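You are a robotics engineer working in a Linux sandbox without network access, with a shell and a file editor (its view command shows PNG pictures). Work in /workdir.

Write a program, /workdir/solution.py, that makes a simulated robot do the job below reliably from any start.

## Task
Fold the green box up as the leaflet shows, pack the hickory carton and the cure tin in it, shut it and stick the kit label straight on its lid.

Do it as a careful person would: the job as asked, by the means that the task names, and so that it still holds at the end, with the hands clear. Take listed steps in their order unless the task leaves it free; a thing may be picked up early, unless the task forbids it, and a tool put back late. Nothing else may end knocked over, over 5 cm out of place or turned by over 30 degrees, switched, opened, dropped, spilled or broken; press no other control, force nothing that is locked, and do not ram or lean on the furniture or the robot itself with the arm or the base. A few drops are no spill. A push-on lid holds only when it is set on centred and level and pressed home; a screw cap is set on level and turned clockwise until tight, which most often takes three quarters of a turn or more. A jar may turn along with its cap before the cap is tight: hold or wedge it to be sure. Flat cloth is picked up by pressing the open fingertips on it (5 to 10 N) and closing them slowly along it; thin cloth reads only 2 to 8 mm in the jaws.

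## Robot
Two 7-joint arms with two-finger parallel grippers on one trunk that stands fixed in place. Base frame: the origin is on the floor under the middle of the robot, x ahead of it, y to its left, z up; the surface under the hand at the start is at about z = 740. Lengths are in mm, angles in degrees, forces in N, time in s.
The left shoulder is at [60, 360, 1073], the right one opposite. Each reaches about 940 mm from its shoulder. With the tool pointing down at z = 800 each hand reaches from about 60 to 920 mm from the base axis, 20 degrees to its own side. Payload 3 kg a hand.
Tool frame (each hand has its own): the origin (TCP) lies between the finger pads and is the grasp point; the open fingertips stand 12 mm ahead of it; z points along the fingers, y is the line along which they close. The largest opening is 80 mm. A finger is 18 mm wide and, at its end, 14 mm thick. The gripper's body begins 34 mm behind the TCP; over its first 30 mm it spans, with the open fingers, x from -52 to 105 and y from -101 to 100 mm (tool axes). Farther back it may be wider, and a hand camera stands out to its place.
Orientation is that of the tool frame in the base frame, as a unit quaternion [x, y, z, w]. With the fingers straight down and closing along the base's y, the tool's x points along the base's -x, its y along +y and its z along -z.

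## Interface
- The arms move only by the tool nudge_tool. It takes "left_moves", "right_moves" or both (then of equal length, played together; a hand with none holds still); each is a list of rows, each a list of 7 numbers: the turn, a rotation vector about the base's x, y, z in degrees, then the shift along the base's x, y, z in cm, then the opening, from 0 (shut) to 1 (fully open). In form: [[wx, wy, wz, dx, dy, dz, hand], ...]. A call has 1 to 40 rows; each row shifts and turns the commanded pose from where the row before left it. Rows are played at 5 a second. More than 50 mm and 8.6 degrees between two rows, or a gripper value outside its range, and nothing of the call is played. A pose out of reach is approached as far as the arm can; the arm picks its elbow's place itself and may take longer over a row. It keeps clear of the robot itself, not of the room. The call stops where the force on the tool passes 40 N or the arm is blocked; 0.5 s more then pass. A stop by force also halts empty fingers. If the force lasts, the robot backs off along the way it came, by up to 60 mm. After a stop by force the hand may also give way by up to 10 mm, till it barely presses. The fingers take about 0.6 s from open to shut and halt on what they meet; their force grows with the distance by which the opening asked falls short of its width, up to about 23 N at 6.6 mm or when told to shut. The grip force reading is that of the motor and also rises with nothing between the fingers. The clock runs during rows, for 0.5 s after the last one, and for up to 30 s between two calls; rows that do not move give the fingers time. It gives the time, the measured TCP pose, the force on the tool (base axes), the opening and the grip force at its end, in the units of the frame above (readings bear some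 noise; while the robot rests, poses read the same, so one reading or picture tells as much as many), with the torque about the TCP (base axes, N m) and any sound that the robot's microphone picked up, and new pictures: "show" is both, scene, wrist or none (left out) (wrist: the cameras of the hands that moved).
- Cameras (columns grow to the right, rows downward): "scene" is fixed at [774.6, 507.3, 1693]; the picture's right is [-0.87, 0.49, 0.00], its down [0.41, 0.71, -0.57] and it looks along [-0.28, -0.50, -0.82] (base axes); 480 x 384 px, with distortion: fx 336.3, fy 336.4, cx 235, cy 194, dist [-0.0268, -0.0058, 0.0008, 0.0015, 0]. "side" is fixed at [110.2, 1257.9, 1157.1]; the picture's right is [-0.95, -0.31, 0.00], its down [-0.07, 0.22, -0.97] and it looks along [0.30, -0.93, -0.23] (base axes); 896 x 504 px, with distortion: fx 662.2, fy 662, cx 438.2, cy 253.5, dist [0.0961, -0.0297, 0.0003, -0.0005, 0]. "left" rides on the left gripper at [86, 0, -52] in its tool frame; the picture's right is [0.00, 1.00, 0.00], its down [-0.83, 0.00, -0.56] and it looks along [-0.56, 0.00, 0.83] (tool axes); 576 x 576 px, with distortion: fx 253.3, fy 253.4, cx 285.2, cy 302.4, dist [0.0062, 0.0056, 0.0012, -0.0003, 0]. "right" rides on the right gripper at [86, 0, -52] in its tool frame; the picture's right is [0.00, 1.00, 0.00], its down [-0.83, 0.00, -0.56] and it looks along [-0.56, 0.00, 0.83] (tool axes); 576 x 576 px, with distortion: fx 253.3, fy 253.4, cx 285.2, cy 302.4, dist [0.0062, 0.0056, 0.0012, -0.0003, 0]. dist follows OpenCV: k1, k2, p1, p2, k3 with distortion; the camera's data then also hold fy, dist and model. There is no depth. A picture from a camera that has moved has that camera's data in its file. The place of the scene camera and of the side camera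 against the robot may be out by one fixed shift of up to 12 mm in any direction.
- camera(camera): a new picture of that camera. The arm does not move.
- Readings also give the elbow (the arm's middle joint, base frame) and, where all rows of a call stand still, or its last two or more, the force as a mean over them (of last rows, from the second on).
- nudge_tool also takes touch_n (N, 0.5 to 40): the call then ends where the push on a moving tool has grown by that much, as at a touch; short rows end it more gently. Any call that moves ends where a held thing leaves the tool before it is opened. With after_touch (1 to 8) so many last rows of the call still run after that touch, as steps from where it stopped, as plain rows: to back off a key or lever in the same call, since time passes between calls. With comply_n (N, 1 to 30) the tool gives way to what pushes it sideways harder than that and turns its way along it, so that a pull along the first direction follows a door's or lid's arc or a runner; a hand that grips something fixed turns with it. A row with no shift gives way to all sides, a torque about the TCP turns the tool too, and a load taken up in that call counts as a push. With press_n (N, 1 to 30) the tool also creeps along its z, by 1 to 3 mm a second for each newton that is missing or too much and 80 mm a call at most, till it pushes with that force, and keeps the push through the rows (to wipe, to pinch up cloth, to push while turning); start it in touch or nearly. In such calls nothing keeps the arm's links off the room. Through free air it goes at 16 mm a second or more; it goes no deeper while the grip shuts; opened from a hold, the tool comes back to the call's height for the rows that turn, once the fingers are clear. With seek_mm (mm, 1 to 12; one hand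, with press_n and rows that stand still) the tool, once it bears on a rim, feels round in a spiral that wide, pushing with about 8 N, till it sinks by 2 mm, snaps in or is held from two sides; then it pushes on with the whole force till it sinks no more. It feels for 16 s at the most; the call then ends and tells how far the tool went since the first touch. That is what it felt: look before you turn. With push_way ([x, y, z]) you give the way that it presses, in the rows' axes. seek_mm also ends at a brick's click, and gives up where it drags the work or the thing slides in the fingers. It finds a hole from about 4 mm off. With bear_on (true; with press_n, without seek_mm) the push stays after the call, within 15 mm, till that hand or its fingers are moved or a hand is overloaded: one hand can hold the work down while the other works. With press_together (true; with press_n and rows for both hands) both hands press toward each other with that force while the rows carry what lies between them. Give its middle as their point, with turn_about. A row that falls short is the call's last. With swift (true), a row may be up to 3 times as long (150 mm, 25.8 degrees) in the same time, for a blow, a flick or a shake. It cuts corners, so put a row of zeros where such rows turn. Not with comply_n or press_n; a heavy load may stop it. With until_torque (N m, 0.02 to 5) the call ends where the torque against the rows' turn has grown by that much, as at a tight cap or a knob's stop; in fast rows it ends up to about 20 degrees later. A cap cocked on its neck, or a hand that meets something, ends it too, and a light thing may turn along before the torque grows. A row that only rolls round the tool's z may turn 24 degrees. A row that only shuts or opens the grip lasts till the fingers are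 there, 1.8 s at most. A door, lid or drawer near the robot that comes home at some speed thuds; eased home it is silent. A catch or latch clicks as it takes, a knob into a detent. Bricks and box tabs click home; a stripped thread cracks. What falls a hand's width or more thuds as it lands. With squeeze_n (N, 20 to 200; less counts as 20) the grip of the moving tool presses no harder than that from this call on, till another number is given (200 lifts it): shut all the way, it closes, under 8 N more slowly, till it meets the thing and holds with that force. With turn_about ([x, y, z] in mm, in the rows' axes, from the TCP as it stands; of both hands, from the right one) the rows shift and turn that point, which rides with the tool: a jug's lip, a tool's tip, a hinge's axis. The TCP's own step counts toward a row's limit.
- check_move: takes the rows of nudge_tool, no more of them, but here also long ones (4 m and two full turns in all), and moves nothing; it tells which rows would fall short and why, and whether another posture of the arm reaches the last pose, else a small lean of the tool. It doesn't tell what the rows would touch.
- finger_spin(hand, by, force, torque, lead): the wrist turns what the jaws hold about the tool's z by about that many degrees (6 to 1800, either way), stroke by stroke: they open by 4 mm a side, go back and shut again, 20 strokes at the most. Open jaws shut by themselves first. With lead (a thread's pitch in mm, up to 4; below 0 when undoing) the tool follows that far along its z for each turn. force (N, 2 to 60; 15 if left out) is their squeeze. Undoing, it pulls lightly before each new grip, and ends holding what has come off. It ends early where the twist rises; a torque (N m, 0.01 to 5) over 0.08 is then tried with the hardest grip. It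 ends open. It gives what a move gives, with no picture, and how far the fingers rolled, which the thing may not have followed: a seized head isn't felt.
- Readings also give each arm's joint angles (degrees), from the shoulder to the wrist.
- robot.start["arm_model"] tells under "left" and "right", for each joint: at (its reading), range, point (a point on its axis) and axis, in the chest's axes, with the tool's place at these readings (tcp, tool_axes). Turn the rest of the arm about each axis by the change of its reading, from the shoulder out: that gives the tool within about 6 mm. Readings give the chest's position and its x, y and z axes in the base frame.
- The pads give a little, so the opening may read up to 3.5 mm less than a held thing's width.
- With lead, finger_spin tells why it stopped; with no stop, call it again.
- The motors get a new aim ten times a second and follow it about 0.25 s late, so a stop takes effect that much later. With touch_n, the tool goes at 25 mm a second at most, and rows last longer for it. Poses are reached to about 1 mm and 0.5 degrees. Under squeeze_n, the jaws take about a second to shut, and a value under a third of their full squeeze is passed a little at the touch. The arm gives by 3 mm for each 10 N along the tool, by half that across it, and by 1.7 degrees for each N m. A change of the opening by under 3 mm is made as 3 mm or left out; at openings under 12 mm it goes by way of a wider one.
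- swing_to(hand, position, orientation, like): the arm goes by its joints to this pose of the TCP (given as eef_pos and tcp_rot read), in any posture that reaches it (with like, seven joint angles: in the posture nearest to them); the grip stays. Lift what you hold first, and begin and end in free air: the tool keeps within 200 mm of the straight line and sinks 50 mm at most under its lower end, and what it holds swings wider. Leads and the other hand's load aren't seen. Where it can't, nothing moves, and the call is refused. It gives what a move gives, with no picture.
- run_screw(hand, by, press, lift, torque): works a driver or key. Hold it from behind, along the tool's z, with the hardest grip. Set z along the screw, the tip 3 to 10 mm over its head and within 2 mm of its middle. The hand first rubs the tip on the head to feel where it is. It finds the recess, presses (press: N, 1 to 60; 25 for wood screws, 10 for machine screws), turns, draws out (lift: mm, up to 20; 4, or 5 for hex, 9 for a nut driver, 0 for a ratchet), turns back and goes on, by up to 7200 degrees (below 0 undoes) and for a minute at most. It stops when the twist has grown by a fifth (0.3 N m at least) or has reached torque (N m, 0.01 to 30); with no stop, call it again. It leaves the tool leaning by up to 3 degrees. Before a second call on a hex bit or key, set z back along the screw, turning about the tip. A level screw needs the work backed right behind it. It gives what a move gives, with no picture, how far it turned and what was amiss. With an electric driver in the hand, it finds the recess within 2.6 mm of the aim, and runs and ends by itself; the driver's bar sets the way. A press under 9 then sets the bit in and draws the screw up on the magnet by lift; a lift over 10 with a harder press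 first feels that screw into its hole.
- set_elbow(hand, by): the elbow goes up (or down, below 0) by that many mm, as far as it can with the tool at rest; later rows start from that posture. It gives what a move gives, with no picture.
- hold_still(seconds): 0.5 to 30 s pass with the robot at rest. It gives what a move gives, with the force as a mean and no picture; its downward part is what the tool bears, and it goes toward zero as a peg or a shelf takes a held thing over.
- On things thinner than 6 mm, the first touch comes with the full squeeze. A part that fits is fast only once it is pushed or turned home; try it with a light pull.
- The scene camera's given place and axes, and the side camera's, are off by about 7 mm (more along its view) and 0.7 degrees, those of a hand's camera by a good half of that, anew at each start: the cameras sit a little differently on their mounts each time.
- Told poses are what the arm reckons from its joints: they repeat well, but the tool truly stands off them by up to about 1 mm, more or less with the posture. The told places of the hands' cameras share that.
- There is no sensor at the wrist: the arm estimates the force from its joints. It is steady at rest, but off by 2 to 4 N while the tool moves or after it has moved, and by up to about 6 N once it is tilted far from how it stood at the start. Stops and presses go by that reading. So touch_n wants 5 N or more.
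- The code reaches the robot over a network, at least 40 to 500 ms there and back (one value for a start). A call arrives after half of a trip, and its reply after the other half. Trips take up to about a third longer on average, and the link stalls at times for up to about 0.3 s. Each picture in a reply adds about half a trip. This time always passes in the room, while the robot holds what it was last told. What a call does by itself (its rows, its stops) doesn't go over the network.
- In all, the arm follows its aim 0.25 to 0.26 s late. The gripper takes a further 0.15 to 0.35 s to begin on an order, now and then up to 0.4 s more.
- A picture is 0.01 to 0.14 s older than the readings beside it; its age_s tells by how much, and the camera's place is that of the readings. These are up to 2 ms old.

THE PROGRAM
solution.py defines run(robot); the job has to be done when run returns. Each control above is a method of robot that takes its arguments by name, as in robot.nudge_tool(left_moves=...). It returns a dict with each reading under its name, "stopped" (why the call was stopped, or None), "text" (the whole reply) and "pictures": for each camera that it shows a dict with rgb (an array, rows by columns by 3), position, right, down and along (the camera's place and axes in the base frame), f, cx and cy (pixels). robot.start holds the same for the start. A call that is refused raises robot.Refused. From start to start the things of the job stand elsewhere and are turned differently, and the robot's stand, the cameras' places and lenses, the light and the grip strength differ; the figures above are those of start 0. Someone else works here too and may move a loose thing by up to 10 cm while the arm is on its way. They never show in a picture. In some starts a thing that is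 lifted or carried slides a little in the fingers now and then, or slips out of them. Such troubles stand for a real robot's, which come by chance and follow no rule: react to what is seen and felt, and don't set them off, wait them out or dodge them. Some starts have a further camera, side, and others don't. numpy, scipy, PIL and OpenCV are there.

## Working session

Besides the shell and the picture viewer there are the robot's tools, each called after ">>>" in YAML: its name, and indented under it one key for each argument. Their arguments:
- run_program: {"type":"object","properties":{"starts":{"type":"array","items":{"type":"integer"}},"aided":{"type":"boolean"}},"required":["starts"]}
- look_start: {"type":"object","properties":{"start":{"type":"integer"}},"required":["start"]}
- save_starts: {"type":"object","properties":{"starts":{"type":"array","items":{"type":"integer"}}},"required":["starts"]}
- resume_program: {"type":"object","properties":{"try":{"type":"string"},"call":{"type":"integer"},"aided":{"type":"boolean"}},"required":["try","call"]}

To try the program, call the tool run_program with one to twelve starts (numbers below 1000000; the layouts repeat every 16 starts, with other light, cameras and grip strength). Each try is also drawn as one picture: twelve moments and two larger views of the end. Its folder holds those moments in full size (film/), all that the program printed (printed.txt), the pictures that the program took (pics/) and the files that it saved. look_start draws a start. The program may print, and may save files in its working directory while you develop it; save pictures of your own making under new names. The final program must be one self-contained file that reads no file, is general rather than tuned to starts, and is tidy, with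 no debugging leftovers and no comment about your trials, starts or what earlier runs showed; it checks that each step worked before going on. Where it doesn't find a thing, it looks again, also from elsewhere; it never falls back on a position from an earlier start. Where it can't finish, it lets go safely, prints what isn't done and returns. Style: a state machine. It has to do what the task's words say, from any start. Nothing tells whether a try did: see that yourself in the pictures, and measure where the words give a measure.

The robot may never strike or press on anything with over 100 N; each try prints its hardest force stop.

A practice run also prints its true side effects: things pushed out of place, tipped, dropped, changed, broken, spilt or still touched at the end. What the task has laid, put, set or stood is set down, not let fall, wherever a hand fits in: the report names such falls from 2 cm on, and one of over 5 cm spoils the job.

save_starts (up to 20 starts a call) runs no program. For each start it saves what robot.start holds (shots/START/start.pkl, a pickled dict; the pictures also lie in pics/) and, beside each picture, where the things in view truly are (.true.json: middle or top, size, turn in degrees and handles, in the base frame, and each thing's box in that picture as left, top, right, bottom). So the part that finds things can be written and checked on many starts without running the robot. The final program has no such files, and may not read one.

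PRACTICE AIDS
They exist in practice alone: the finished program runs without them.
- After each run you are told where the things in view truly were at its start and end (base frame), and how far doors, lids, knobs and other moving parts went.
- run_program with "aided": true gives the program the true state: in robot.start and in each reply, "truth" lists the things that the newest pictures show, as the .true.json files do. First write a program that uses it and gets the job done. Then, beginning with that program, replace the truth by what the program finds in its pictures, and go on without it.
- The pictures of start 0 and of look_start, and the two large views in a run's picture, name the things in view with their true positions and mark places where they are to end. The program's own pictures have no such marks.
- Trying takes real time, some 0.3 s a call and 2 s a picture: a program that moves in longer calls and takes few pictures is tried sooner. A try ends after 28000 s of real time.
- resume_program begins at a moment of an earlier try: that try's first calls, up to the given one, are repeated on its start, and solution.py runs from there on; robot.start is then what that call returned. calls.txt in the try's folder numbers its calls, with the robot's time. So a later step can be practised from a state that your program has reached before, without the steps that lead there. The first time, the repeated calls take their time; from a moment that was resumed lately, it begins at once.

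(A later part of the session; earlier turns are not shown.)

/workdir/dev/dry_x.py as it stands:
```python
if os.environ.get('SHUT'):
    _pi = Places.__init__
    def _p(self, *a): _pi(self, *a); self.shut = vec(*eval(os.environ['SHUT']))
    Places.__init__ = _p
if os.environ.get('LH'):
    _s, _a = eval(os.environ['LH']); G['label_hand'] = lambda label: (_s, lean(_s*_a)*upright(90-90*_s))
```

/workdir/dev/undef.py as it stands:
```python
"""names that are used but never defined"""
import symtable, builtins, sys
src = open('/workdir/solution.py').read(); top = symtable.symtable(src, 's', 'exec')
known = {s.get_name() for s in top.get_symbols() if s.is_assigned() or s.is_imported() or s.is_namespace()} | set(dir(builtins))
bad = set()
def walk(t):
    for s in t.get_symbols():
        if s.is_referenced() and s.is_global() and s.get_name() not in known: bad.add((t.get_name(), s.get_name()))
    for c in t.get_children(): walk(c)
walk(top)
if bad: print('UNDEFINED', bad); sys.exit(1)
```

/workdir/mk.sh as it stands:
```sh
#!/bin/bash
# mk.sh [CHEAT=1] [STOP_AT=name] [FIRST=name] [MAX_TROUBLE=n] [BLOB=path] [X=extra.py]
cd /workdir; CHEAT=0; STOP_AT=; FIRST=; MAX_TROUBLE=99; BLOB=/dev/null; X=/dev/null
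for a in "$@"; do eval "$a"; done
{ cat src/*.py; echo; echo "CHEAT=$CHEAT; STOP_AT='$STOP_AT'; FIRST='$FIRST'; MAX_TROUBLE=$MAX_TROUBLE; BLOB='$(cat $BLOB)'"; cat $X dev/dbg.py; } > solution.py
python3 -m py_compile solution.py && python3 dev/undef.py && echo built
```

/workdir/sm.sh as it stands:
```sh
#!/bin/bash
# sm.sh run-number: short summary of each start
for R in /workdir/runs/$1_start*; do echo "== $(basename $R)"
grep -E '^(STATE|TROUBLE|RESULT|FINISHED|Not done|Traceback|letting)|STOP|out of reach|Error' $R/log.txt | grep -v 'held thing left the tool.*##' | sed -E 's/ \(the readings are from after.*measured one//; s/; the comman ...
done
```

```bash
cd /workdir && ./mk.sh && for k in 0 1 2 3 4 14; do python3 dev/dry.py $k | tail -3 | cut -c1-200; done
```

```text
built
  offer_label                    hands 999 arm 313 margin 32 l j4 err 1 j6 18l fast 21 l[-24 5 62 129 6 36 -38]
  lay_label                      hands 999 arm  81 margin 13 l j4 err 0 j6 20l fast 16 
  press_on_lid<lay_label         hands 999 arm  81 margin 43 r j4 err 1 j6 78r fast 8 
  shut_lid                       hands 999 arm  96 margin 27 l j4 err 1 j6 12l fast 12 
  lay_label                      hands 999 arm  80 margin 27 r j4 err 0 j6 18r fast 18 
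  press_on_lid<lay_label         hands 999 arm  80 margin 55 l j2 err 1 j6 68l fast 5 
  shut_lid                       hands 999 arm  89 margin 23 r j7 err 1 j6 29l fast 12 l[-18 -7 64 145 10 39 -32]
  lay_label                      hands 999 arm  80 margin 8 l j4 err 0 j6 19l fast 16 
  press_on_lid<lay_label         hands 999 arm  80 margin 51 r j7 err 1 j6 74r fast 6 
  shut_lid                       hands 999 arm  94 margin 23 l j4 err 1 j6 12l fast 12 
  lay_label                      hands 999 arm  80 margin 23 r j4 err 1 j6 16r fast 19 
  press_on_lid<lay_label         hands 999 arm  80 margin 58 l j7 err 1 j6 64l fast 4 
  offer_label                    hands 999 arm 260 margin 11 r j7 err 1 j6 27r fast 16 r[-80 -21 118 114 22 58 -63]
  lay_label                      hands 999 arm  80 margin 26 r j4 err 0 j6 16r fast 19 
  press_on_lid<lay_label         hands 999 arm  80 margin 55 l j2 err 1 j6 68l fast 5 
  peel_label                     hands 999 arm 543 margin 27 r j4 err 1 j6 0r fast 9 
  lay_label                      hands 999 arm  80 margin 30 r j4 err 0 j6 18r fast 17 
  press_on_lid<lay_label         hands 999 arm  80 margin 57 l j2 err 1 j6 67l fast 5 
```

>>> run_program:
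  starts: [192,193,194,195,196,206]
  aided: true

```text
start 192: the program ran to its end; ended at 906 s after 359 calls; force stops 2, the hardest at 40 N; side effects: none; picture: runs/129_start192/film.png
truly, at the start (base frame, mm): green box middle [406.0, 74.0, 741.0], turned -97.0 degrees; hickory carton middle [616.0, 306.0, 750.0], turned -112.0 degrees; green box inside top [410.0, 73.0, 743.0], turned -97.0 degrees; cure tin middle [514.0, 432.0, 750.0], turned -70.0 degrees; kit label middle [393.0, -383.0, 815.0], turned -61.0 degrees; green box right back ear middle [486.0, -73.0, 741.0], turned to 0.0 degrees (shut 90.0, open 0.0); green box right lid wing middle [587.0, -72.0, 741.0], turned to 0.0 degrees (shut 90.0, open 0.0); green box right outer wall middle [388.0, -66.0, 741.0], turned to 0.0 degrees (shut 90.0, open 0.0); green box right wall top middle [383.0, -102.0, 741.0], turned to 0.0 degrees (shut 90.0, open 0.0); green box back wall middle [505.0, 61.0, 741.0], turned to -0.0 degrees (shut 90.0, open 0.0); green box right inner wall middle [379.0, -137.0, 741.0], turned to 0.0 degrees (shut 90.0, open 0.0); green box left inner wall middle [434.0, 284.0, 741.0], turned to 0.0 degrees (shut 90.0, open 0.0); green box lid middle [601.0, 48.0, 741.0], turned to -0.0 degrees (shut 90.0, open 0.0); green box left wall top middle [429.0, 249.0, 741.0], turned to 0.0 degrees (shut 90.0, open 0.0); green box left back ear middle [521.0, 195.0, 741.0], turned to 0.0 degrees (shut 90.0, open 0.0); green box left outer wall middle [424.0, 214.0, 741.0], turned to 0.0 degrees (shut 90.0, open 0.0)
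truly, at the end (base frame, mm): green box middle [501.0, 22.0, 741.0], turned -70.0 degrees; hickory carton middle [519.0, -16.0, 753.0], turned -160.0 degrees; green box inside top [505.0, 24.0, 743.0], turned -70.0 degrees; cure tin middle [491.0, 62.0, 753.0], turned 20.0 degrees; kit label middle [509.0, 2.0, 806.0], turned -70.0 degrees; green box right wall top middle [538.0, -76.0, 807.0], turned to 88.6 degrees (shut 90.0, open 0.0); green box left wall top middle [465.0, 121.0, 807.0], turned to 90.4 degrees (shut 90.0, open 0.0); green box left back ear middle [499.0, 134.0, 772.0], turned to 89.6 degrees (shut 90.0, open 0.0); green box right front ear middle [503.0, -89.0, 773.0], turned to 89.6 degrees (shut 90.0, open 0.0); green box right lid wing middle [535.0, -68.0, 780.0], turned to 90.6 degrees (shut 90.0, open 0.0); green box right outer wall middle [539.0, -79.0, 774.0], turned to 89.6 degrees (shut 90.0, open 0.0); green box left lid wing middle [469.0, 113.0, 780.0], turned to 92.0 degrees (shut 90.0, open 0.0); green box left outer wall middle [464.0, 124.0, 774.0], turned to 89.6 degrees (shut 90.0, open 0.0); green box right inner wall middle [536.0, -73.0, 775.0], turned to 90.7 degrees (shut 90.0, open 0.0); label feeder middle [416.0, -370.0, 777.0], turned -61.0 degrees; green box left inner wall middle [467.0, 118.0, 774.0], turned to 89.0 degrees (shut 90.0, open 0.0)
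truly, parts that move: green box right back ear turns from 90 (shut) to 0 (open) degrees: 0 at the start, -2.4 to 161.4 on the way, 89.6 at the end; green box right lid wing turns from 90 (shut) to 0 (open) degrees: 0 at the start, 0 to 165.6 on the way, 90.6 at the end; green box right outer wall turns from 90 (shut) to 0 (open) degrees: 0 at the start, 0 to 91 on the way, 89.6 at the end; green box right wall top turns from 90 (shut) to 0 (open) degrees: 0 at the start, -0.1 to 93.9 on the way, 88.6 at the end; green box back wall turns from 90 (shut) to 0 (open) degrees: -0 at the start, -0 to 91.2 on the way, 90.6 at the end; green box right inner wall turns from 90 (shut) to 0 (open) degrees: 0 at the start, 0 to 107.3 on the way, 90.7 at the end; green box left inner wall turns from 90 (shut) to 0 (open) degrees: 0 at the start, 0 to 108.4 on the way, 89 at the end; green box lid turns from 90 (shut) to 0 (open) degrees: -0 at the start, -68.3 to 91.5 on the way, 91.5 at the end

start 193: the program ran to its end; ended at 872 s after 368 calls; force stops 0; side effects: none; picture: runs/129_start193/film.png
truly, at the start (base frame, mm): green box middle [488.0, 8.0, 741.0], turned -87.0 degrees; hickory carton middle [673.0, 293.0, 750.0], turned -88.0 degrees; green box inside top [492.0, 8.0, 743.0], turned -87.0 degrees; cure tin middle [503.0, 460.0, 750.0], turned -61.0 degrees; kit label middle [603.0, -306.0, 815.0], turned -118.0 degrees; green box right back ear middle [594.0, -121.0, 741.0], turned to 0.0 degrees (shut 90.0, open 0.0); green box right wall top middle [499.0, -169.0, 741.0], turned to 0.0 degrees (shut 90.0, open 0.0); green box right inner wall middle [501.0, -204.0, 741.0], turned to 0.0 degrees (shut 90.0, open 0.0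); green box right outer wall middle [497.0, -133.0, 741.0], turned to 0.0 degrees (shut 90.0, open 0.0); green box left inner wall middle [476.0, 220.0, 741.0], turned to 0.0 degrees (shut 90.0, open 0.0); label feeder middle [626.0, -318.0, 777.0], turned -118.0 degrees; green box left wall top middle [478.0, 184.0, 741.0], turned to 0.0 degrees (shut 90.0, open 0.0); green box left outer wall middle [480.0, 149.0, 741.0], turned to 0.0 degrees (shut 90.0, open 0.0); green box right lid wing middle [693.0, -102.0, 741.0], turned to 0.0 degrees (shut 90.0, open 0.0); green box left back ear middle [578.0, 148.0, 741.0], turned to 0.0 degrees (shut 90.0, open 0.0); green box left front ear middle [383.0, 137.0, 741.0], turned to -0.0 degrees (shut 90.0, open 0.0)
truly, at the end (base frame, mm): green box middle [500.0, 50.0, 741.0], turned -90.0 degrees; hickory carton middle [503.0, 8.0, 753.0], turned 0.0 degrees; green box inside top [504.0, 50.0, 743.0], turned -90.0 degrees; cure tin middle [503.0, 91.0, 753.0], turned 0.0 degrees; kit label middle [501.0, 31.0, 806.0], turned -90.0 degrees; green box right wall top middle [499.0, -55.0, 807.0], turned to 87.7 degrees (shut 90.0, open 0.0); green box left wall top middle [501.0, 155.0, 807.0], turned to 90.2 degrees (shut 90.0, open 0.0); green box right lid wing middle [500.0, -47.0, 780.0], turned to 89.5 degrees (shut 90.0, open 0.0); green box right outer wall middle [499.0, -59.0, 774.0], turned to 89.6 degrees (shut 90.0, open 0.0); green box left outer wall middle [501.0, 158.0, 774.0], turned to 89.6 degrees (shut 90.0, open 0.0); green box left lid wing middle [501.0, 146.0, 780.0], turned to 92.4 degrees (shut 90.0, open 0.0); green box right inner wall middle [499.0, -52.0, 775.0], turned to 91.7 degrees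 (shut 90.0, open 0.0); green box right back ear middle [535.0, -56.0, 772.0], turned to 89.6 degrees (shut 90.0, open 0.0); label feeder middle [626.0, -318.0, 777.0], turned -118.0 degrees; green box left inner wall middle [501.0, 151.0, 774.0], turned to 89.2 degrees (shut 90.0, open 0.0); green box left back ear middle [537.0, 155.0, 772.0], turned to 89.6 degrees (shut 90.0, open 0.0)
truly, parts that move: green box right back ear turns from 90 (shut) to 0 (open) degrees: 0 at the start, -2.4 to 159.8 on the way, 89.6 at the end; green box right wall top turns from 90 (shut) to 0 (open) degrees: 0 at the start, 0 to 88.6 on the way, 87.7 at the end; green box right inner wall turns from 90 (shut) to 0 (open) degrees: 0 at the start, 0 to 110.9 on the way, 91.7 at the end; green box right outer wall turns from 90 (shut) to 0 (open) degrees: 0 at the start, 0 to 91.7 on the way, 89.6 at the end; green box left inner wall turns from 90 (shut) to 0 (open) degrees: 0 at the start, 0 to 107.5 on the way, 89.2 at the end; green box left wall top turns from 90 (shut) to 0 (open) degrees: 0 at the start, 0 to 99.4 on the way, 90.2 at the end; green box left outer wall turns from 90 (shut) to 0 (open) degrees: 0 at the start, 0 to 90.4 on the way, 89.6 at the end; green box right lid wing turns from 90 (shut) to 0 (open) degrees: 0 at the start, 0 to 166 on the way, 89.5 at the end

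start 194: the program ran to its end; ended at 858 s after 362 calls; force stops 1, the hardest at 40 N; side effects: none; picture: runs/129_start194/film.png
truly, at the start (base frame, mm): green box middle [398.0, 124.0, 741.0], turned -126.0 degrees; hickory carton middle [592.0, 423.0, 750.0], turned 120.0 degrees; green box inside top [401.0, 121.0, 743.0], turned -126.0 degrees; cure tin middle [334.0, 430.0, 750.0], turned -97.0 degrees; kit label middle [327.0, -272.0, 815.0], turned -113.0 degrees; green box right lid wing middle [485.0, -91.0, 741.0], turned to 0.0 degrees (shut 90.0, open 0.0); green box left front ear middle [399.0, 290.0, 741.0], turned to -0.0 degrees (shut 90.0, open 0.0); green box right back ear middle [396.0, -43.0, 741.0], turned to 0.0 degrees (shut 90.0, open 0.0); green box lid middle [556.0, 7.0, 741.0], turned to -0.0 degrees (shut 90.0, open 0.0); green box back wall middle [478.0, 65.0, 741.0], turned to -0.0 degrees (shut 90.0, open 0.0); green box left inner wall middle [524.0, 294.0, 741.0], turned to 0.0 degrees (shut 90.0, open 0.0); green box left wall top middle [503.0, 266.0, 741.0], turned to 0.0 degrees (shut 90.0, open 0.0); green box tuck flap middle [631.0, -49.0, 741.0], turned to -0.0 degrees (shut 90.0, open 0.0); green box left outer wall middle [481.0, 237.0, 741.0], turned to 0.0 degrees (shut 90.0, open 0.0); green box right outer wall middle [314.0, 10.0, 741.0], turned to 0.0 degrees (shut 90.0, open 0.0); green box right wall top middle [293.0, -19.0, 741.0], turned to 0.0 degrees (shut 90.0, open 0.0)
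truly, at the end (base frame, mm): green box middle [472.0, 21.0, 741.0], turned -71.0 degrees; hickory carton middle [489.0, -16.0, 753.0], turned -161.0 degrees; green box inside top [475.0, 22.0, 743.0], turned -71.0 degrees; cure tin middle [463.0, 61.0, 753.0], turned -160.0 degrees; kit label middle [477.0, 2.0, 806.0], turned -70.0 degrees; green box right wall top middle [506.0, -78.0, 807.0], turned to 89.9 degrees (shut 90.0, open 0.0); green box left wall top middle [437.0, 120.0, 807.0], turned to 90.0 degrees (shut 90.0, open 0.0); label feeder middle [351.0, -282.0, 777.0], turned -113.0 degrees; green box right front ear middle [471.0, -90.0, 773.0], turned to 89.6 degrees (shut 90.0, open 0.0); green box left back ear middle [471.0, 132.0, 772.0], turned to 89.6 degrees (shut 90.0, open 0.0); green box right lid wing middle [504.0, -71.0, 780.0], turned to 89.1 degrees (shut 90.0, open 0.0); green box right outer wall middle [507.0, -81.0, 774.0], turned to 89.6 degrees (shut 90.0, open 0.0); green box right inner wall middle [505.0, -75.0, 774.0], turned to 89.5 degrees (shut 90.0, open 0.0); green box left lid wing middle [440.0, 112.0, 780.0], turned to 92.6 degrees (shut 90.0, open 0.0); green box left outer wall middle [436.0, 123.0, 774.0], turned to 89.6 degrees (shut 90.0, open 0.0); green box left inner wall middle [438.0, 117.0, 774.0], turned to 89.4 degrees (shut 90.0, open 0.0)
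truly, parts that move: green box right lid wing turns from 90 (shut) to 0 (open) degrees: 0 at the start, 0 to 165.9 on the way, 89.1 at the end; green box left front ear turns from 90 (shut) to 0 (open) degrees: -0 at the start, -55.7 to 160.2 on the way, 89.6 at the end; green box right back ear turns from 90 (shut) to 0 (open) degrees: 0 at the start, -3.5 to 143.8 on the way, 89.6 at the end; green box lid turns from 90 (shut) to 0 (open) degrees: -0 at the start, -68.6 to 91.5 on the way, 91.5 at the end; green box back wall turns from 90 (shut) to 0 (open) degrees: -0 at the start, -0 to 91.2 on the way, 90.6 at the end; green box left inner wall turns from 90 (shut) to 0 (open) degrees: 0 at the start, 0 to 110.3 on the way, 89.4 at the end; green box left wall top turns from 90 (shut) to 0 (open) degrees: 0 at the start, 0 to 99.4 on the way, 90 at the end; green box tuck flap turns from 90 (shut) to 0 (open) degrees: -0 at the start, -1.4 to 115.2 on the way, 88.1 at the end

start 195: the program ran to its end; ended at 879 s after 362 calls; force stops 0; side effects: none; picture: runs/129_start195/film.png
truly, at the start (base frame, mm): green box middle [435.0, 110.0, 741.0], turned -120.0 degrees; hickory carton middle [671.0, 349.0, 750.0], turned -95.0 degrees; green box inside top [438.0, 108.0, 743.0], turned -120.0 degrees; cure tin middle [385.0, 348.0, 750.0], turned 67.0 degrees; kit label middle [498.0, -247.0, 815.0], turned -116.0 degrees; green box left front ear middle [417.0, 276.0, 741.0], turned to -0.0 degrees (shut 90.0, open 0.0); label feeder middle [521.0, -258.0, 777.0], turned -116.0 degrees; green box right lid wing middle [546.0, -94.0, 741.0], turned to 0.0 degrees (shut 90.0, open 0.0); green box left wall top middle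 [523.0, 263.0, 742.0], turned to 0.0 degrees (shut 90.0, open 0.0); green box left inner wall middle [540.0, 294.0, 742.0], turned to 0.0 degrees (shut 90.0, open 0.0); green box left outer wall middle [505.0, 232.0, 742.0], turned to 0.0 degrees (shut 90.0, open 0.0); green box right back ear middle [452.0, -56.0, 741.0], turned to 0.0 degrees (shut 90.0, open 0.0); green box front wall middle [349.0, 159.0, 741.0], turned to 0.0 degrees (shut 90.0, open 0.0); green box lid middle [605.0, 12.0, 741.0], turned to -0.0 degrees (shut 90.0, open 0.0); green box tuck flap middle [686.0, -35.0, 741.0], turned to -0.0 degrees (shut 90.0, open 0.0); green box back wall middle [521.0, 61.0, 741.0], turned to 0.0 degrees (shut 90.0, open 0.0)
truly, at the end (base frame, mm): green box middle [473.0, 55.0, 741.0], turned -91.0 degrees; hickory carton middle [476.0, 13.0, 753.0], turned -1.0 degrees; green box inside top [477.0, 55.0, 743.0], turned -91.0 degrees; cure tin middle [476.0, 96.0, 753.0], turned -1.0 degrees; kit label middle [470.0, 36.0, 806.0], turned -91.0 degrees; green box right wall top middle [471.0, -50.0, 807.0], turned to 88.1 degrees (shut 90.0, open 0.0); green box left wall top middle [474.0, 160.0, 807.0], turned to 89.8 degrees (shut 90.0, open 0.0); label feeder middle [521.0, -258.0, 777.0], turned -116.0 degrees; green box right lid wing middle [472.0, -42.0, 780.0], turned to 90.5 degrees (shut 90.0, open 0.0); green box right outer wall middle [471.0, -54.0, 774.0], turned to 89.6 degrees (shut 90.0, open 0.0); green box left outer wall middle [474.0, 163.0, 774.0], turned to 89.6 degrees (shut 90.0, open 0.0); green box left lid wing middle [475.0, 150.0, 780.0], turned to 92.9 degrees (shut 90.0, open 0.0); green box right inner wall middle [471.0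, -47.0, 775.0], turned to 91.3 degrees (shut 90.0, open 0.0); green box right back ear middle [508.0, -51.0, 772.0], turned to 89.6 degrees (shut 90.0, open 0.0); green box left inner wall middle [474.0, 156.0, 775.0], turned to 89.6 degrees (shut 90.0, open 0.0); green box left back ear middle [510.0, 159.0, 772.0], turned to 89.6 degrees (shut 90.0, open 0.0)
truly, parts that move: green box left front ear turns from 90 (shut) to 0 (open) degrees: -0 at the start, -54.2 to 159.3 on the way, 89.6 at the end; green box right lid wing turns from 90 (shut) to 0 (open) degrees: 0 at the start, 0 to 165.8 on the way, 90.5 at the end; green box left wall top turns from 90 (shut) to 0 (open) degrees: 0 at the start, 0 to 99.3 on the way, 89.8 at the end; green box left inner wall turns from 90 (shut) to 0 (open) degrees: 0 at the start, 0 to 110 on the way, 89.6 at the end; green box left outer wall turns from 90 (shut) to 0 (open) degrees: 0 at the start, 0 to 90.4 on the way, 89.6 at the end; green box right back ear turns from 90 (shut) to 0 (open) degrees: 0 at the start, -2.6 to 165 on the way, 89.6 at the end; green box front wall turns from 90 (shut) to 0 (open) degrees: 0 at the start, 0 to 153.9 on the way, 89.4 at the end; green box lid turns from 90 (shut) to 0 (open) degrees: -0 at the start, -67.4 to 91.5 on the way, 91.5 at the end

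start 196: the program ran to its end; ended at 978 s after 351 calls; force stops 0; side effects: none; picture: runs/129_start196/film.png
truly, at the start (base frame, mm): green box middle [593.0, 121.0, 742.0], turned 172.0 degrees; hickory carton middle [726.0, 368.0, 750.0], turned 84.0 degrees; green box inside top [592.0, 117.0, 743.0], turned 172.0 degrees; cure tin middle [550.0, 325.0, 750.0], turned 117.0 degrees; kit label middle [552.0, -361.0, 815.0], turned -128.0 degrees; green box right lid wing middle [446.0, -59.0, 742.0], turned to 0.0 degrees (shut 90.0, open 0.0); green box lid middle [567.0, -73.0, 742.0], turned to -0.0 degrees (shut 90.0, open 0.0); green box right back ear middle [446.0, 42.0, 742.0], turned to -0.0 degrees (shut 90.0, open 0.0); green box tuck flap middle [554.0, -166.0, 742.0], turned to 0.0 degrees (shut 90.0, open 0.0); green box back wall middle [580.0, 23.0, 742.0], turned to -0.0 degrees (shut 90.0, open 0.0); green box left lid wing middle [687.0, -91.0, 742.0], turned to -0.0 degrees (shut 90.0, open 0.0); green box right outer wall middle [453.0, 140.0, 742.0], turned to -0.0 degrees (shut 90.0, open 0.0); green box right wall top middle [418.0, 145.0, 742.0], turned to -0.0 degrees (shut 90.0, open 0.0); green box right inner wall middle [383.0, 150.0, 742.0], turned to -0.0 degrees (shut 90.0, open 0.0); green box left back ear middle [714.0, 7.0, 742.0], turned to -0.0 degrees (shut 90.0, open 0.0); green box front wall middle [606.0, 219.0, 742.0], turned to -0.0 degrees (shut 90.0, open 0.0)
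truly, at the end (base frame, mm): green box middle [499.0, 48.0, 741.0], turned -91.0 degrees; hickory carton middle [503.0, 8.0, 753.0], turned -1.0 degrees; green box inside top [503.0, 48.0, 743.0], turned -91.0 degrees; cure tin middle [504.0, 90.0, 753.0], turned 180.0 degrees; kit label middle [498.0, 30.0, 806.0], turned -91.0 degrees; green box right wall top middle [498.0, -57.0, 807.0], turned to 89.9 degrees (shut 90.0, open 0.0); green box left wall top middle [500.0, 154.0, 807.0], turned to 90.0 degrees (shut 90.0, open 0.0); green box right outer wall middle [498.0, -60.0, 774.0], turned to 89.6 degrees (shut 90.0, open 0.0); green box right lid wing middle [498.0, -47.0, 780.0], turned to 94.1 degrees (shut 90.0, open 0.0); green box left lid wing middle [500.0, 145.0, 780.0], turned to 91.5 degrees (shut 90.0, open 0.0); green box left outer wall middle [500.0, 157.0, 774.0], turned to 89.6 degrees (shut 90.0, open 0.0); green box right inner wall middle [498.0, -53.0, 774.0], turned to 89.5 degrees (shut 90.0, open 0.0); green box right back ear middle [534.0, -57.0, 772.0], turned to 89.6 degrees (shut 90.0, open 0.0); green box left inner wall middle [500.0, 150.0, 774.0], turned to 89.4 degrees (shut 90.0, open 0.0); green box left back ear middle [536.0, 153.0, 772.0], turned to 89.6 degrees (shut 90.0, open 0.0); green box right front ear middle [461.0, -56.0, 773.0], turned to 89.6 degrees (shut 90.0, open 0.0)
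truly, parts that move: green box right lid wing turns from 90 (shut) to 0 (open) degrees: 0 at the start, 0 to 168.5 on the way, 94.1 at the end; green box lid turns from 90 (shut) to 0 (open) degrees: -0 at the start, -68.1 to 91.5 on the way, 91.5 at the end; green box right back ear turns from 90 (shut) to 0 (open) degrees: -0 at the start, -2 to 163.5 on the way, 89.6 at the end; green box tuck flap turns from 90 (shut) to 0 (open) degrees: 0 at the start, -0.6 to 114.8 on the way, 88.1 at the end; green box back wall turns from 90 (shut) to 0 (open) degrees: -0 at the start, -0 to 91.2 on the way, 90.6 at the end; green box left lid wing turns from 90 (shut) to 0 (open) degrees: -0 at the start, -0 to 166.1 on the way, 91.5 at the end; green box right outer wall turns from 90 (shut) to 0 (open) degrees: -0 at the start, -0 to 90.4 on the way, 89.6 at the end; green box right wall top turns from 90 (shut) to 0 (open) degrees: -0 at the start, -0.1 to 96.1 on the way, 89.9 at the end

start 206: the program ran to its end; ended at 853 s after 361 calls; force stops 0; side effects: none; picture: runs/129_start206/film.png
truly, at the start (base frame, mm): green box middle [633.0, 55.0, 742.0], turned 105.0 degrees; hickory carton middle [707.0, 597.0, 750.0], turned 52.0 degrees; green box inside top [629.0, 54.0, 743.0], turned 105.0 degrees; cure tin middle [572.0, 352.0, 750.0], turned -81.0 degrees; kit label middle [566.0, -254.0, 815.0], turned -58.0 degrees; label feeder middle [588.0, -241.0, 777.0], turned -58.0 degrees; green box left wall top middle [678.0, -116.0, 742.0], turned to -0.0 degrees (shut 90.0, open 0.0); green box left inner wall middle [687.0, -151.0, 742.0], turned to -0.0 degrees (shut 90.0, open 0.0); green box left outer wall middle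 [669.0, -82.0, 742.0], turned to 0.0 degrees (shut 90.0, open 0.0); green box left back ear middle [573.0, -101.0, 742.0], turned to -0.0 degrees (shut 90.0, open 0.0); green box right inner wall middle [580.0, 260.0, 742.0], turned to -0.0 degrees (shut 90.0, open 0.0); green box right wall top middle [588.0, 226.0, 742.0], turned to -0.0 degrees (shut 90.0, open 0.0); green box left front ear middle [762.0, -51.0, 742.0], turned to -0.0 degrees (shut 90.0, open 0.0); green box left lid wing middle [472.0, -113.0, 742.0], turned to -0.0 degrees (shut 90.0, open 0.0); green box right back ear middle [505.0, 160.0, 742.0], turned to -0.0 degrees (shut 90.0, open 0.0); green box right outer wall middle [598.0, 191.0, 742.0], turned to 0.0 degrees (shut 90.0, open 0.0)
truly, at the end (base frame, mm): green box middle [501.0, 76.0, 741.0], turned -90.0 degrees; hickory carton middle [504.0, 34.0, 753.0], turned 1.0 degrees; green box inside top [505.0, 76.0, 743.0], turned -90.0 degrees; cure tin middle [503.0, 116.0, 753.0], turned 0.0 degrees; kit label middle [501.0, 57.0, 806.0], turned -90.0 degrees; green box right wall top middle [500.0, -30.0, 807.0], turned to 88.6 degrees (shut 90.0, open 0.0); green box left wall top middle [501.0, 181.0, 807.0], turned to 87.4 degrees (shut 90.0, open 0.0); label feeder middle [588.0, -241.0, 777.0], turned -58.0 degrees; green box right lid wing middle [501.0, -21.0, 780.0], turned to 90.5 degrees (shut 90.0, open 0.0); green box right outer wall middle [500.0, -33.0, 774.0], turned to 89.6 degrees (shut 90.0, open 0.0); green box left lid wing middle [501.0, 172.0, 780.0], turned to 90.5 degrees (shut 90.0, open 0.0); green box left outer wall middle [501.0, 184.0, 774.0], turned to 89.6 degrees (shut 90.0, open 0.0); green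 box right inner wall middle [500.0, -26.0, 775.0], turned to 90.8 degrees (shut 90.0, open 0.0); green box right back ear middle [537.0, -30.0, 772.0], turned to 89.6 degrees (shut 90.0, open 0.0); green box left inner wall middle [501.0, 177.0, 775.0], turned to 92.0 degrees (shut 90.0, open 0.0); green box left back ear middle [537.0, 181.0, 772.0], turned to 89.6 degrees (shut 90.0, open 0.0)
truly, parts that move: green box left wall top turns from 90 (shut) to 0 (open) degrees: -0 at the start, -0 to 99.4 on the way, 87.4 at the end; green box left inner wall turns from 90 (shut) to 0 (open) degrees: -0 at the start, -0 to 112.4 on the way, 92 at the end; green box left outer wall turns from 90 (shut) to 0 (open) degrees: 0 at the start, 0 to 90.4 on the way, 89.6 at the end; green box left back ear turns from 90 (shut) to 0 (open) degrees: -0 at the start, -1.3 to 161 on the way, 89.6 at the end; green box right inner wall turns from 90 (shut) to 0 (open) degrees: -0 at the start, -0 to 115.8 on the way, 90.8 at the end; green box right wall top turns from 90 (shut) to 0 (open) degrees: -0 at the start, -0.1 to 97.1 on the way, 88.6 at the end; green box left front ear turns from 90 (shut) to 0 (open) degrees: -0 at the start, -55.6 to 159.7 on the way, 89.6 at the end; green box left lid wing turns from 90 (shut) to 0 (open) degrees: -0 at the start, -0 to 167.8 on the way, 90.5 at the end
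```

```bash
cd /workdir && ./sm.sh 129 | cut -c1-420 | head -80
```

```text
== 129_start192
survey#0 clear_table#4
TROUBLE clear_table stopped in row 6 (left hand): the held thing left the tool clear_table#13x3 place_blank#36
  #42 place_blank:1759 t=100 | l[521.4 281.6 1.9] F[-1 -0 0] g0.0 | r[343.6 -79.4 1.1] F[-2 -3 -2] g0.0 STOP: stopped in row 7 (right hand): the force on the tool passed its limit at 40 N ##  box[434 97] y-94 place_blank#44 raise_front#46x2 raise_back#77
  #95 fold_back_wall:1275 t=229 | l[-19.9 308.4 82.4] F[2 1 3] g0.0 STOP: stopped in row 6 (right hand): the force on the tool passed its limit at 40 N ## B=26 lid=3 Rfe=-21 box[-1 -3] y1 raise_back#100 fold_ears#102x3 raise_sides#135x3 roll_right#167x2 roll_left#186x2 pack#208x3 fold_wings#236x4 fold_tuck#273x2 shut#292x2 stick_label#310 press_label#335 finish#358
RESULT kit label[22 1 66] y0 t2; cure tin[-41 4 13] y-90 t0; hickory carton[42 4 13] y-90 t0; [804.0, 808.0] 
FINISHED #359 t=906 
== 129_start193
survey#0 clear_table#4
TROUBLE clear_table the cure tin is not in the jaws clear_table#11x3 place_blank#33x2 raise_front#40
TROUBLE raise_front the front wall does not come up raise_front#66x2 raise_back#89x2 fold_ears#114x3 raise_sides#144x3 roll_right#176x2 roll_left#200x2 pack#222x3 fold_wings#250x4 fold_tuck#287x2 shut#305x2 stick_label#323 press_label#345 finish#367
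RESULT kit label[19 1 66] y0 t2; cure tin[-41 3 13] y-90 t0; hickory carton[42 3 13] y-90 t0; [804.0, 808.0] 
FINISHED #368 t=871 
== 129_start194
survey#0 clear_table#4x3 place_blank#26x2 raise_front#33
  #49 prise_front_wall:1211 t=110 | r[5.8 -135.9 22.2] F[1 -0 -0] g0.0 STOP: stopped in row 13 (left hand): the force on the tool passed its limit at 40 N ## F=4 box[-0 5] y0 raise_front#72 raise_back#74x2 fold_ears#100x2
  #127 fold_back_ear:1291 t=300 | r[34.4 71.4 72.8] F[1 -1 0] g69.9 STOP: stopped in row 26 (left hand): the arm was blocked (arm near the other arm) ## F=90 B=51 lid=9 Lfe=81 Lbe=82 Rbe=144 box[-1 1] y1 
TROUBLE fold_ears stopped in row 26 (left hand): the arm was blocked (arm near the other arm) fold_ears#129x2 raise_sides#140x3 roll_right#172x2 roll_left#191x2 pack#213x3 fold_wings#240x4 fold_tuck#277x2 shut#294x2 stick_label#312 press_label#337 finish#361
RESULT kit label[20 -1 66] y1 t2; cure tin[-41 5 13] y-89 t0; hickory carton[41 4 13] y-90 t0; [804.0, 808.0] 
FINISHED #362 t=858 
== 129_start195
survey#0 clear_table#4x3 place_blank#26x2 raise_front#36x2 raise_back#69
  #91 fold_back_wall:1276 t=218 | l[36.3 -42.2 194.8] F[1 1 0] g0.0 | (r F[0 -3 20]) || left hand out of reach: row 17 (row 17: the arm would meet the other arm; short by 4.0 mm and 0.0 degrees) ## F=86 B=112 lid=13 tk=2 Rfe=-23 b 
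TROUBLE raise_back out of reach 
raise_back: out of reach raise_back#93x2 fold_ears#105x3 raise_sides#138x3 roll_right#170x2 roll_left#190x2 pack#216x3 fold_wings#244x4 fold_tuck#280x2 shut#298x2 stick_label#316 press_label#339 finish#361
RESULT kit label[19 -3 66] y0 t2; cure tin[-41 2 13] y-90 t0; hickory carton[42 4 13] y-90 t0; [803.0, 808.0] 
FINISHED #362 t=879 
== 129_start196
survey#0 clear_table#4x3 place_blank#26x3 raise_front#44x2 raise_back#74x2 fold_ears#100x3 raise_sides#130x3 roll_right#162x2 roll_left#181x2 pack#205x3 fold_wings#232x4 fold_tuck#270x2 shut#288x2 stick_label#306 press_label#328 finish#350
RESULT kit label[18 -1 66] y0 t2; cure tin[-42 4 13] y-89 t0; hickory carton[40 5 13] y-90 t0; Rw=94 [804.0, 808.0] 
FINISHED #351 t=978 
== 129_start206
survey#0 clear_table#4x2 place_blank#15x4 raise_front#39x2 raise_back#73x2 fold_ears#99x3 raise_sides#132x3 roll_right#164x2 roll_left#189x2 pack#216x3 fold_wings#244x4 fold_tuck#280x2 shut#298x2 stick_label#316 press_label#338 finish#360
RESULT kit label[19 -0 66] y0 t2; cure tin[-40 2 13] y-90 t0; hickory carton[42 3 13] y-89 t0; [804.0, 808.0] 
FINISHED #361 t=852 
```

View /workdir/runs/129_start192/film.png

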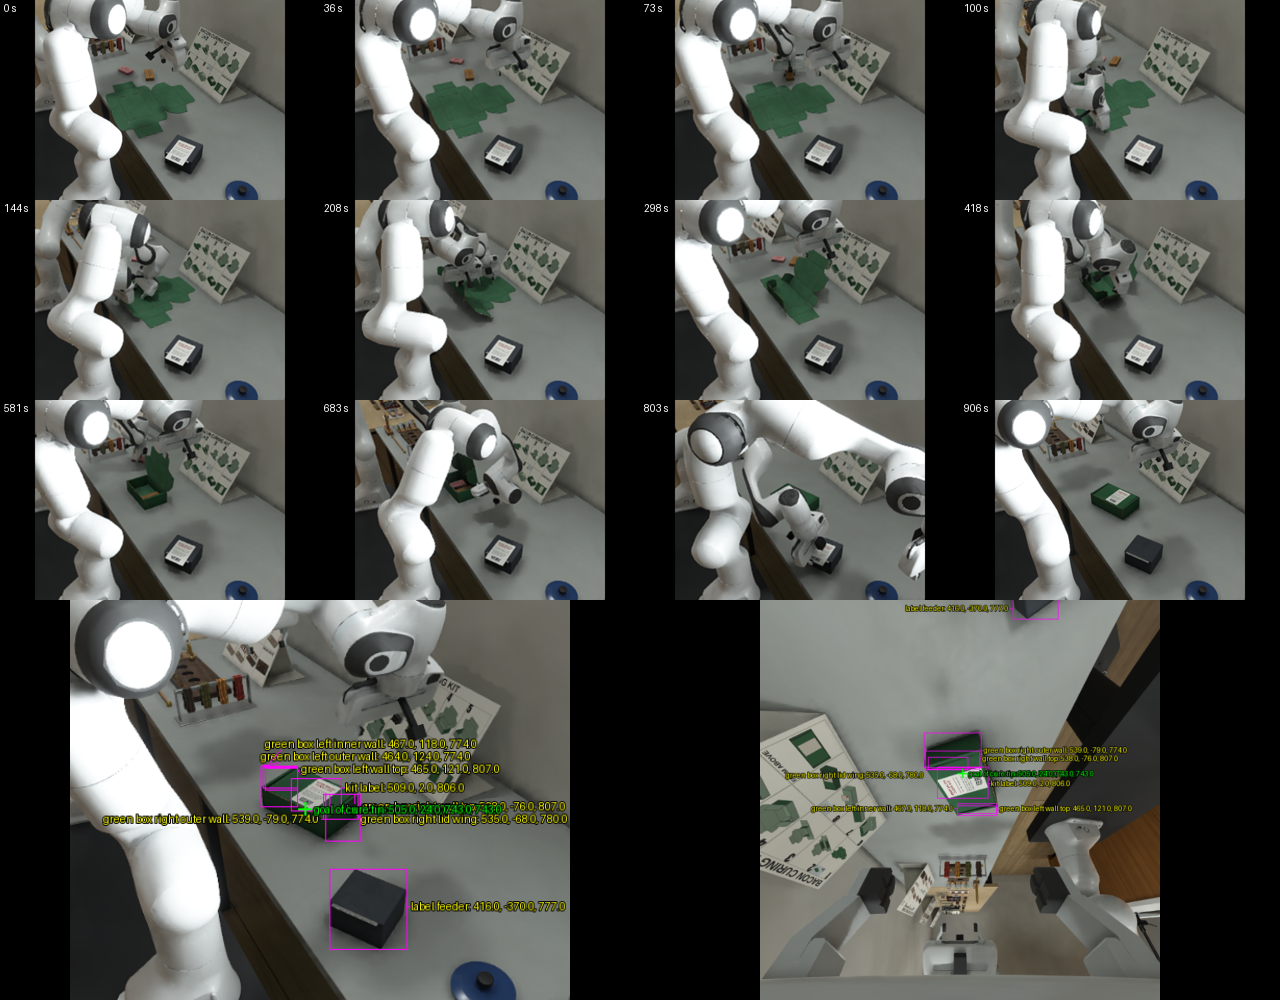

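>>> run_program:
  starts: [197,198,199,200,201,202,203,204,205,207]
  aided: true

```text
start 197: the program ran to its end; ended at 900 s after 349 calls; force stops 2, the hardest at 40 N; side effects: none; picture: runs/130_start197/film.png
truly, at the start (base frame, mm): green box middle [469.0, 20.0, 741.0], turned -125.0 degrees; hickory carton middle [439.0, 367.0, 750.0], turned -105.0 degrees; green box inside top [472.0, 18.0, 743.0], turned -125.0 degrees; cure tin middle [692.0, 286.0, 750.0], turned -97.0 degrees; kit label middle [367.0, -332.0, 815.0], turned -78.0 degrees; green box lid middle [630.0, -93.0, 741.0], turned to -0.0 degrees (shut 90.0, open 0.0); green box right lid wing middle [562.0, -193.0, 741.0], turned to 0.0 degrees (shut 90.0, open 0.0); green box back wall middle [550.0, -37.0, 741.0], turned to -0.0 degrees (shut 90.0, open 0.0); green box right back ear middle [472.0, -146.0, 741.0], turned to 0.0 degrees (shut 90.0, open 0.0); green box tuck flap middle [707.0, -146.0, 741.0], turned to -0.0 degrees (shut 90.0, open 0.0); green box left lid wing middle [701.0, 6.0, 741.0], turned to 0.0 degrees (shut 90.0, open 0.0); green box right outer wall middle [388.0, -95.0, 741.0], turned to 0.0 degrees (shut 90.0, open 0.0); green box left back ear middle [627.0, 75.0, 741.0], turned to 0.0 degrees (shut 90.0, open 0.0); green box right wall top middle [368.0, -125.0, 741.0], turned to 0.0 degrees (shut 90.0, open 0.0); green box left inner wall middle [591.0, 194.0, 741.0], turned to 0.0 degrees (shut 90.0, open 0.0); green box left front ear middle [466.0, 187.0, 741.0], turned to -0.0 degrees (shut 90.0, open 0.0)
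truly, at the end (base frame, mm): green box middle [500.0, 21.0, 741.0], turned -70.0 degrees; hickory carton middle [517.0, -18.0, 753.0], turned -158.0 degrees; green box inside top [504.0, 22.0, 743.0], turned -70.0 degrees; cure tin middle [490.0, 60.0, 753.0], turned -160.0 degrees; kit label middle [506.0, 3.0, 806.0], turned -71.0 degrees; green box right wall top middle [536.0, -78.0, 807.0], turned to 89.8 degrees (shut 90.0, open 0.0); green box left wall top middle [465.0, 120.0, 807.0], turned to 90.3 degrees (shut 90.0, open 0.0); label feeder middle [392.0, -326.0, 777.0], turned -78.0 degrees; green box right front ear middle [501.0, -91.0, 773.0], turned to 89.6 degrees (shut 90.0, open 0.0); green box left back ear middle [499.0, 132.0, 772.0], turned to 89.6 degrees (shut 90.0, open 0.0); green box right lid wing middle [533.0, -70.0, 780.0], turned to 91.5 degrees (shut 90.0, open 0.0); green box right outer wall middle [537.0, -81.0, 774.0], turned to 89.6 degrees (shut 90.0, open 0.0); green box right inner wall middle [535.0, -75.0, 775.0], turned to 89.6 degrees (shut 90.0, open 0.0); green box left lid wing middle [468.0, 111.0, 780.0], turned to 92.1 degrees (shut 90.0, open 0.0); green box left outer wall middle [463.0, 123.0, 774.0], turned to 89.6 degrees (shut 90.0, open 0.0); green box left inner wall middle [466.0, 116.0, 774.0], turned to 89.0 degrees (shut 90.0, open 0.0)
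truly, parts that move: green box lid turns from 90 (shut) to 0 (open) degrees: -0 at the start, -66.2 to 91.5 on the way, 91.5 at the end; green box right lid wing turns from 90 (shut) to 0 (open) degrees: 0 at the start, 0 to 165.4 on the way, 91.5 at the end; green box back wall turns from 90 (shut) to 0 (open) degrees: -0 at the start, -0 to 91.2 on the way, 90.6 at the end; green box right back ear turns from 90 (shut) to 0 (open) degrees: 0 at the start, -2.4 to 163.1 on the way, 89.6 at the end; green box tuck flap turns from 90 (shut) to 0 (open) degrees: -0 at the start, -0.5 to 114.9 on the way, 88.1 at the end; green box left lid wing turns from 90 (shut) to 0 (open) degrees: 0 at the start, 0 to 167.8 on the way, 92.1 at the end; green box right outer wall turns from 90 (shut) to 0 (open) degrees: 0 at the start, 0 to 90.7 on the way, 89.6 at the end; green box left back ear turns from 90 (shut) to 0 (open) degrees: 0 at the start, -1.2 to 161 on the way, 89.6 at the end

start 198: the program ran to its end; ended at 849 s after 343 calls; force stops 1, the hardest at 40 N; side effects: none; picture: runs/130_start198/film.png
truly, at the start (base frame, mm): green box middle [520.0, 25.0, 741.0], turned -56.0 degrees; hickory carton middle [563.0, 283.0, 752.0], turned -85.0 degrees; green box inside top [524.0, 27.0, 743.0], turned -56.0 degrees; cure tin middle [508.0, 396.0, 750.0], turned -11.0 degrees; kit label middle [519.0, -405.0, 815.0], turned -93.0 degrees; green box right front ear middle [515.0, -142.0, 741.0], turned to -0.0 degrees (shut 90.0, open 0.0); green box right outer wall middle [599.0, -92.0, 741.0], turned to 0.0 degrees (shut 90.0, open 0.0); green box left lid wing middle [616.0, 236.0, 741.0], turned to -0.0 degrees (shut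 90.0, open 0.0); green box right wall top middle [619.0, -122.0, 741.0], turned to 0.0 degrees (shut 90.0, open 0.0); green box right inner wall middle [639.0, -151.0, 741.0], turned to 0.0 degrees (shut 90.0, open 0.0); green box front wall middle [438.0, -31.0, 741.0], turned to 0.0 degrees (shut 90.0, open 0.0); green box left back ear middle [526.0, 191.0, 741.0], turned to 0.0 degrees (shut 90.0, open 0.0); label feeder middle [544.0, -406.0, 777.0], turned -93.0 degrees; green box right back ear middle [677.0, -32.0, 741.0], turned to 0.0 degrees (shut 90.0, open 0.0); green box left inner wall middle [401.0, 200.0, 741.0], turned to 0.0 degrees (shut 90.0, open 0.0); green box lid middle [683.0, 135.0, 741.0], turned to 0.0 degrees (shut 90.0, open 0.0)
truly, at the end (base frame, mm): green box middle [499.0, 51.0, 741.0], turned -90.0 degrees; hickory carton middle [502.0, 10.0, 753.0], turned -1.0 degrees; green box inside top [503.0, 51.0, 743.0], turned -90.0 degrees; cure tin middle [502.0, 92.0, 753.0], turned 0.0 degrees; kit label middle [497.0, 32.0, 806.0], turned -90.0 degrees; green box right wall top middle [498.0, -54.0, 807.0], turned to 88.7 degrees (shut 90.0, open 0.0); green box left wall top middle [500.0, 156.0, 806.0], turned to 90.4 degrees (shut 90.0, open 0.0); green box right lid wing middle [499.0, -46.0, 780.0], turned to 91.0 degrees (shut 90.0, open 0.0); green box right outer wall middle [498.0, -58.0, 774.0], turned to 89.6 degrees (shut 90.0, open 0.0); green box left lid wing middle [500.0, 148.0, 780.0], turned to 90.3 degrees (shut 90.0, open 0.0); green box left outer wall middle [500.0, 159.0, 774.0], turned to 89.6 degrees (shut 90.0, open 0.0); green box right inner wall middle [498.0, -50.0, 775.0], turned to 90.7 degrees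 (shut 90.0, open 0.0); green box right back ear middle [534.0, -54.0, 772.0], turned to 89.6 degrees (shut 90.0, open 0.0); green box left inner wall middle [500.0, 152.0, 774.0], turned to 88.9 degrees (shut 90.0, open 0.0); green box left back ear middle [536.0, 156.0, 772.0], turned to 89.6 degrees (shut 90.0, open 0.0); green box right front ear middle [461.0, -54.0, 773.0], turned to 89.6 degrees (shut 90.0, open 0.0)
truly, parts that move: green box right front ear turns from 90 (shut) to 0 (open) degrees: -0 at the start, -50.4 to 159.9 on the way, 89.6 at the end; green box right outer wall turns from 90 (shut) to 0 (open) degrees: 0 at the start, 0 to 91.2 on the way, 89.6 at the end; green box left lid wing turns from 90 (shut) to 0 (open) degrees: -0 at the start, -0 to 164.8 on the way, 90.3 at the end; green box right wall top turns from 90 (shut) to 0 (open) degrees: 0 at the start, -0.1 to 94.9 on the way, 88.7 at the end; green box right inner wall turns from 90 (shut) to 0 (open) degrees: 0 at the start, 0 to 109.5 on the way, 90.7 at the end; green box front wall turns from 90 (shut) to 0 (open) degrees: 0 at the start, 0 to 153.7 on the way, 89.4 at the end; green box left back ear turns from 90 (shut) to 0 (open) degrees: 0 at the start, -1.2 to 161 on the way, 89.6 at the end; green box right back ear turns from 90 (shut) to 0 (open) degrees: 0 at the start, -2.4 to 162.4 on the way, 89.6 at the end

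start 199: the program ran to its end; ended at 811 s after 328 calls; force stops 0; side effects: none; picture: runs/130_start199/film.png
truly, at the start (base frame, mm): green box middle [492.0, 143.0, 742.0], turned -93.0 degrees; hickory carton middle [733.0, 451.0, 750.0], turned -71.0 degrees; green box inside top [496.0, 143.0, 743.0], turned -93.0 degrees; cure tin middle [520.0, 409.0, 752.0], turned -25.0 degrees; kit label middle [486.0, -282.0, 815.0], turned -123.0 degrees; green box right wall top middle [482.0, -34.0, 742.0], turned to -0.0 degrees (shut 90.0, open 0.0); green box right inner wall middle [480.0, -69.0, 742.0], turned to -0.0 degrees (shut 90.0, open 0.0); green box right outer wall middle [484.0, 2.0, 742.0], turned to 0.0 degrees (shut 90.0, open 0.0); green box left front ear middle [402.0, 283.0, 742.0], turned to -0.0 degrees (shut 90.0, open 0.0); green box right back ear middle [582.0, 3.0, 741.0], turned to 0.0 degrees (shut 90.0, open 0.0); green box left inner wall middle [504.0, 355.0, 742.0], turned to -0.0 degrees (shut 90.0, open 0.0); green box left wall top middle [502.0, 319.0, 742.0], turned to -0.0 degrees (shut 90.0, open 0.0); green box left outer wall middle [500.0, 284.0, 742.0], turned to 0.0 degrees (shut 90.0, open 0.0); green box right front ear middle [387.0, 14.0, 742.0], turned to -0.0 degrees (shut 90.0, open 0.0); green box right lid wing middle [683.0, 11.0, 741.0], turned to 0.0 degrees (shut 90.0, open 0.0); green box back wall middle [591.0, 137.0, 741.0], turned to 0.0 degrees (shut 90.0, open 0.0)
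truly, at the end (base frame, mm): green box middle [498.0, 50.0, 741.0], turned -91.0 degrees; hickory carton middle [503.0, 9.0, 753.0], turned -1.0 degrees; green box inside top [502.0, 50.0, 743.0], turned -91.0 degrees; cure tin middle [503.0, 91.0, 753.0], turned -1.0 degrees; kit label middle [499.0, 30.0, 806.0], turned -91.0 degrees; green box right wall top middle [497.0, -56.0, 807.0], turned to 88.3 degrees (shut 90.0, open 0.0); green box left wall top middle [499.0, 155.0, 807.0], turned to 89.3 degrees (shut 90.0, open 0.0); label feeder middle [507.0, -297.0, 777.0], turned -123.0 degrees; green box right lid wing middle [498.0, -47.0, 780.0], turned to 90.2 degrees (shut 90.0, open 0.0); green box right outer wall middle [497.0, -59.0, 774.0], turned to 89.6 degrees (shut 90.0, open 0.0); green box left lid wing middle [500.0, 146.0, 780.0], turned to 91.8 degrees (shut 90.0, open 0.0); green box left outer wall middle [499.0, 158.0, 774.0], turned to 89.6 degrees (shut 90.0, open 0.0); green box right inner wall middle [497.0, -52.0, 775.0], turned to 91.1 degrees (shut 90.0, open 0.0); green box right back ear middle [533.0, -56.0, 772.0], turned to 89.6 degrees (shut 90.0, open 0.0); green box left inner wall middle [499.0, 151.0, 775.0], turned to 90.1 degrees (shut 90.0, open 0.0); green box left back ear middle [535.0, 154.0, 772.0], turned to 89.6 degrees (shut 90.0, open 0.0)
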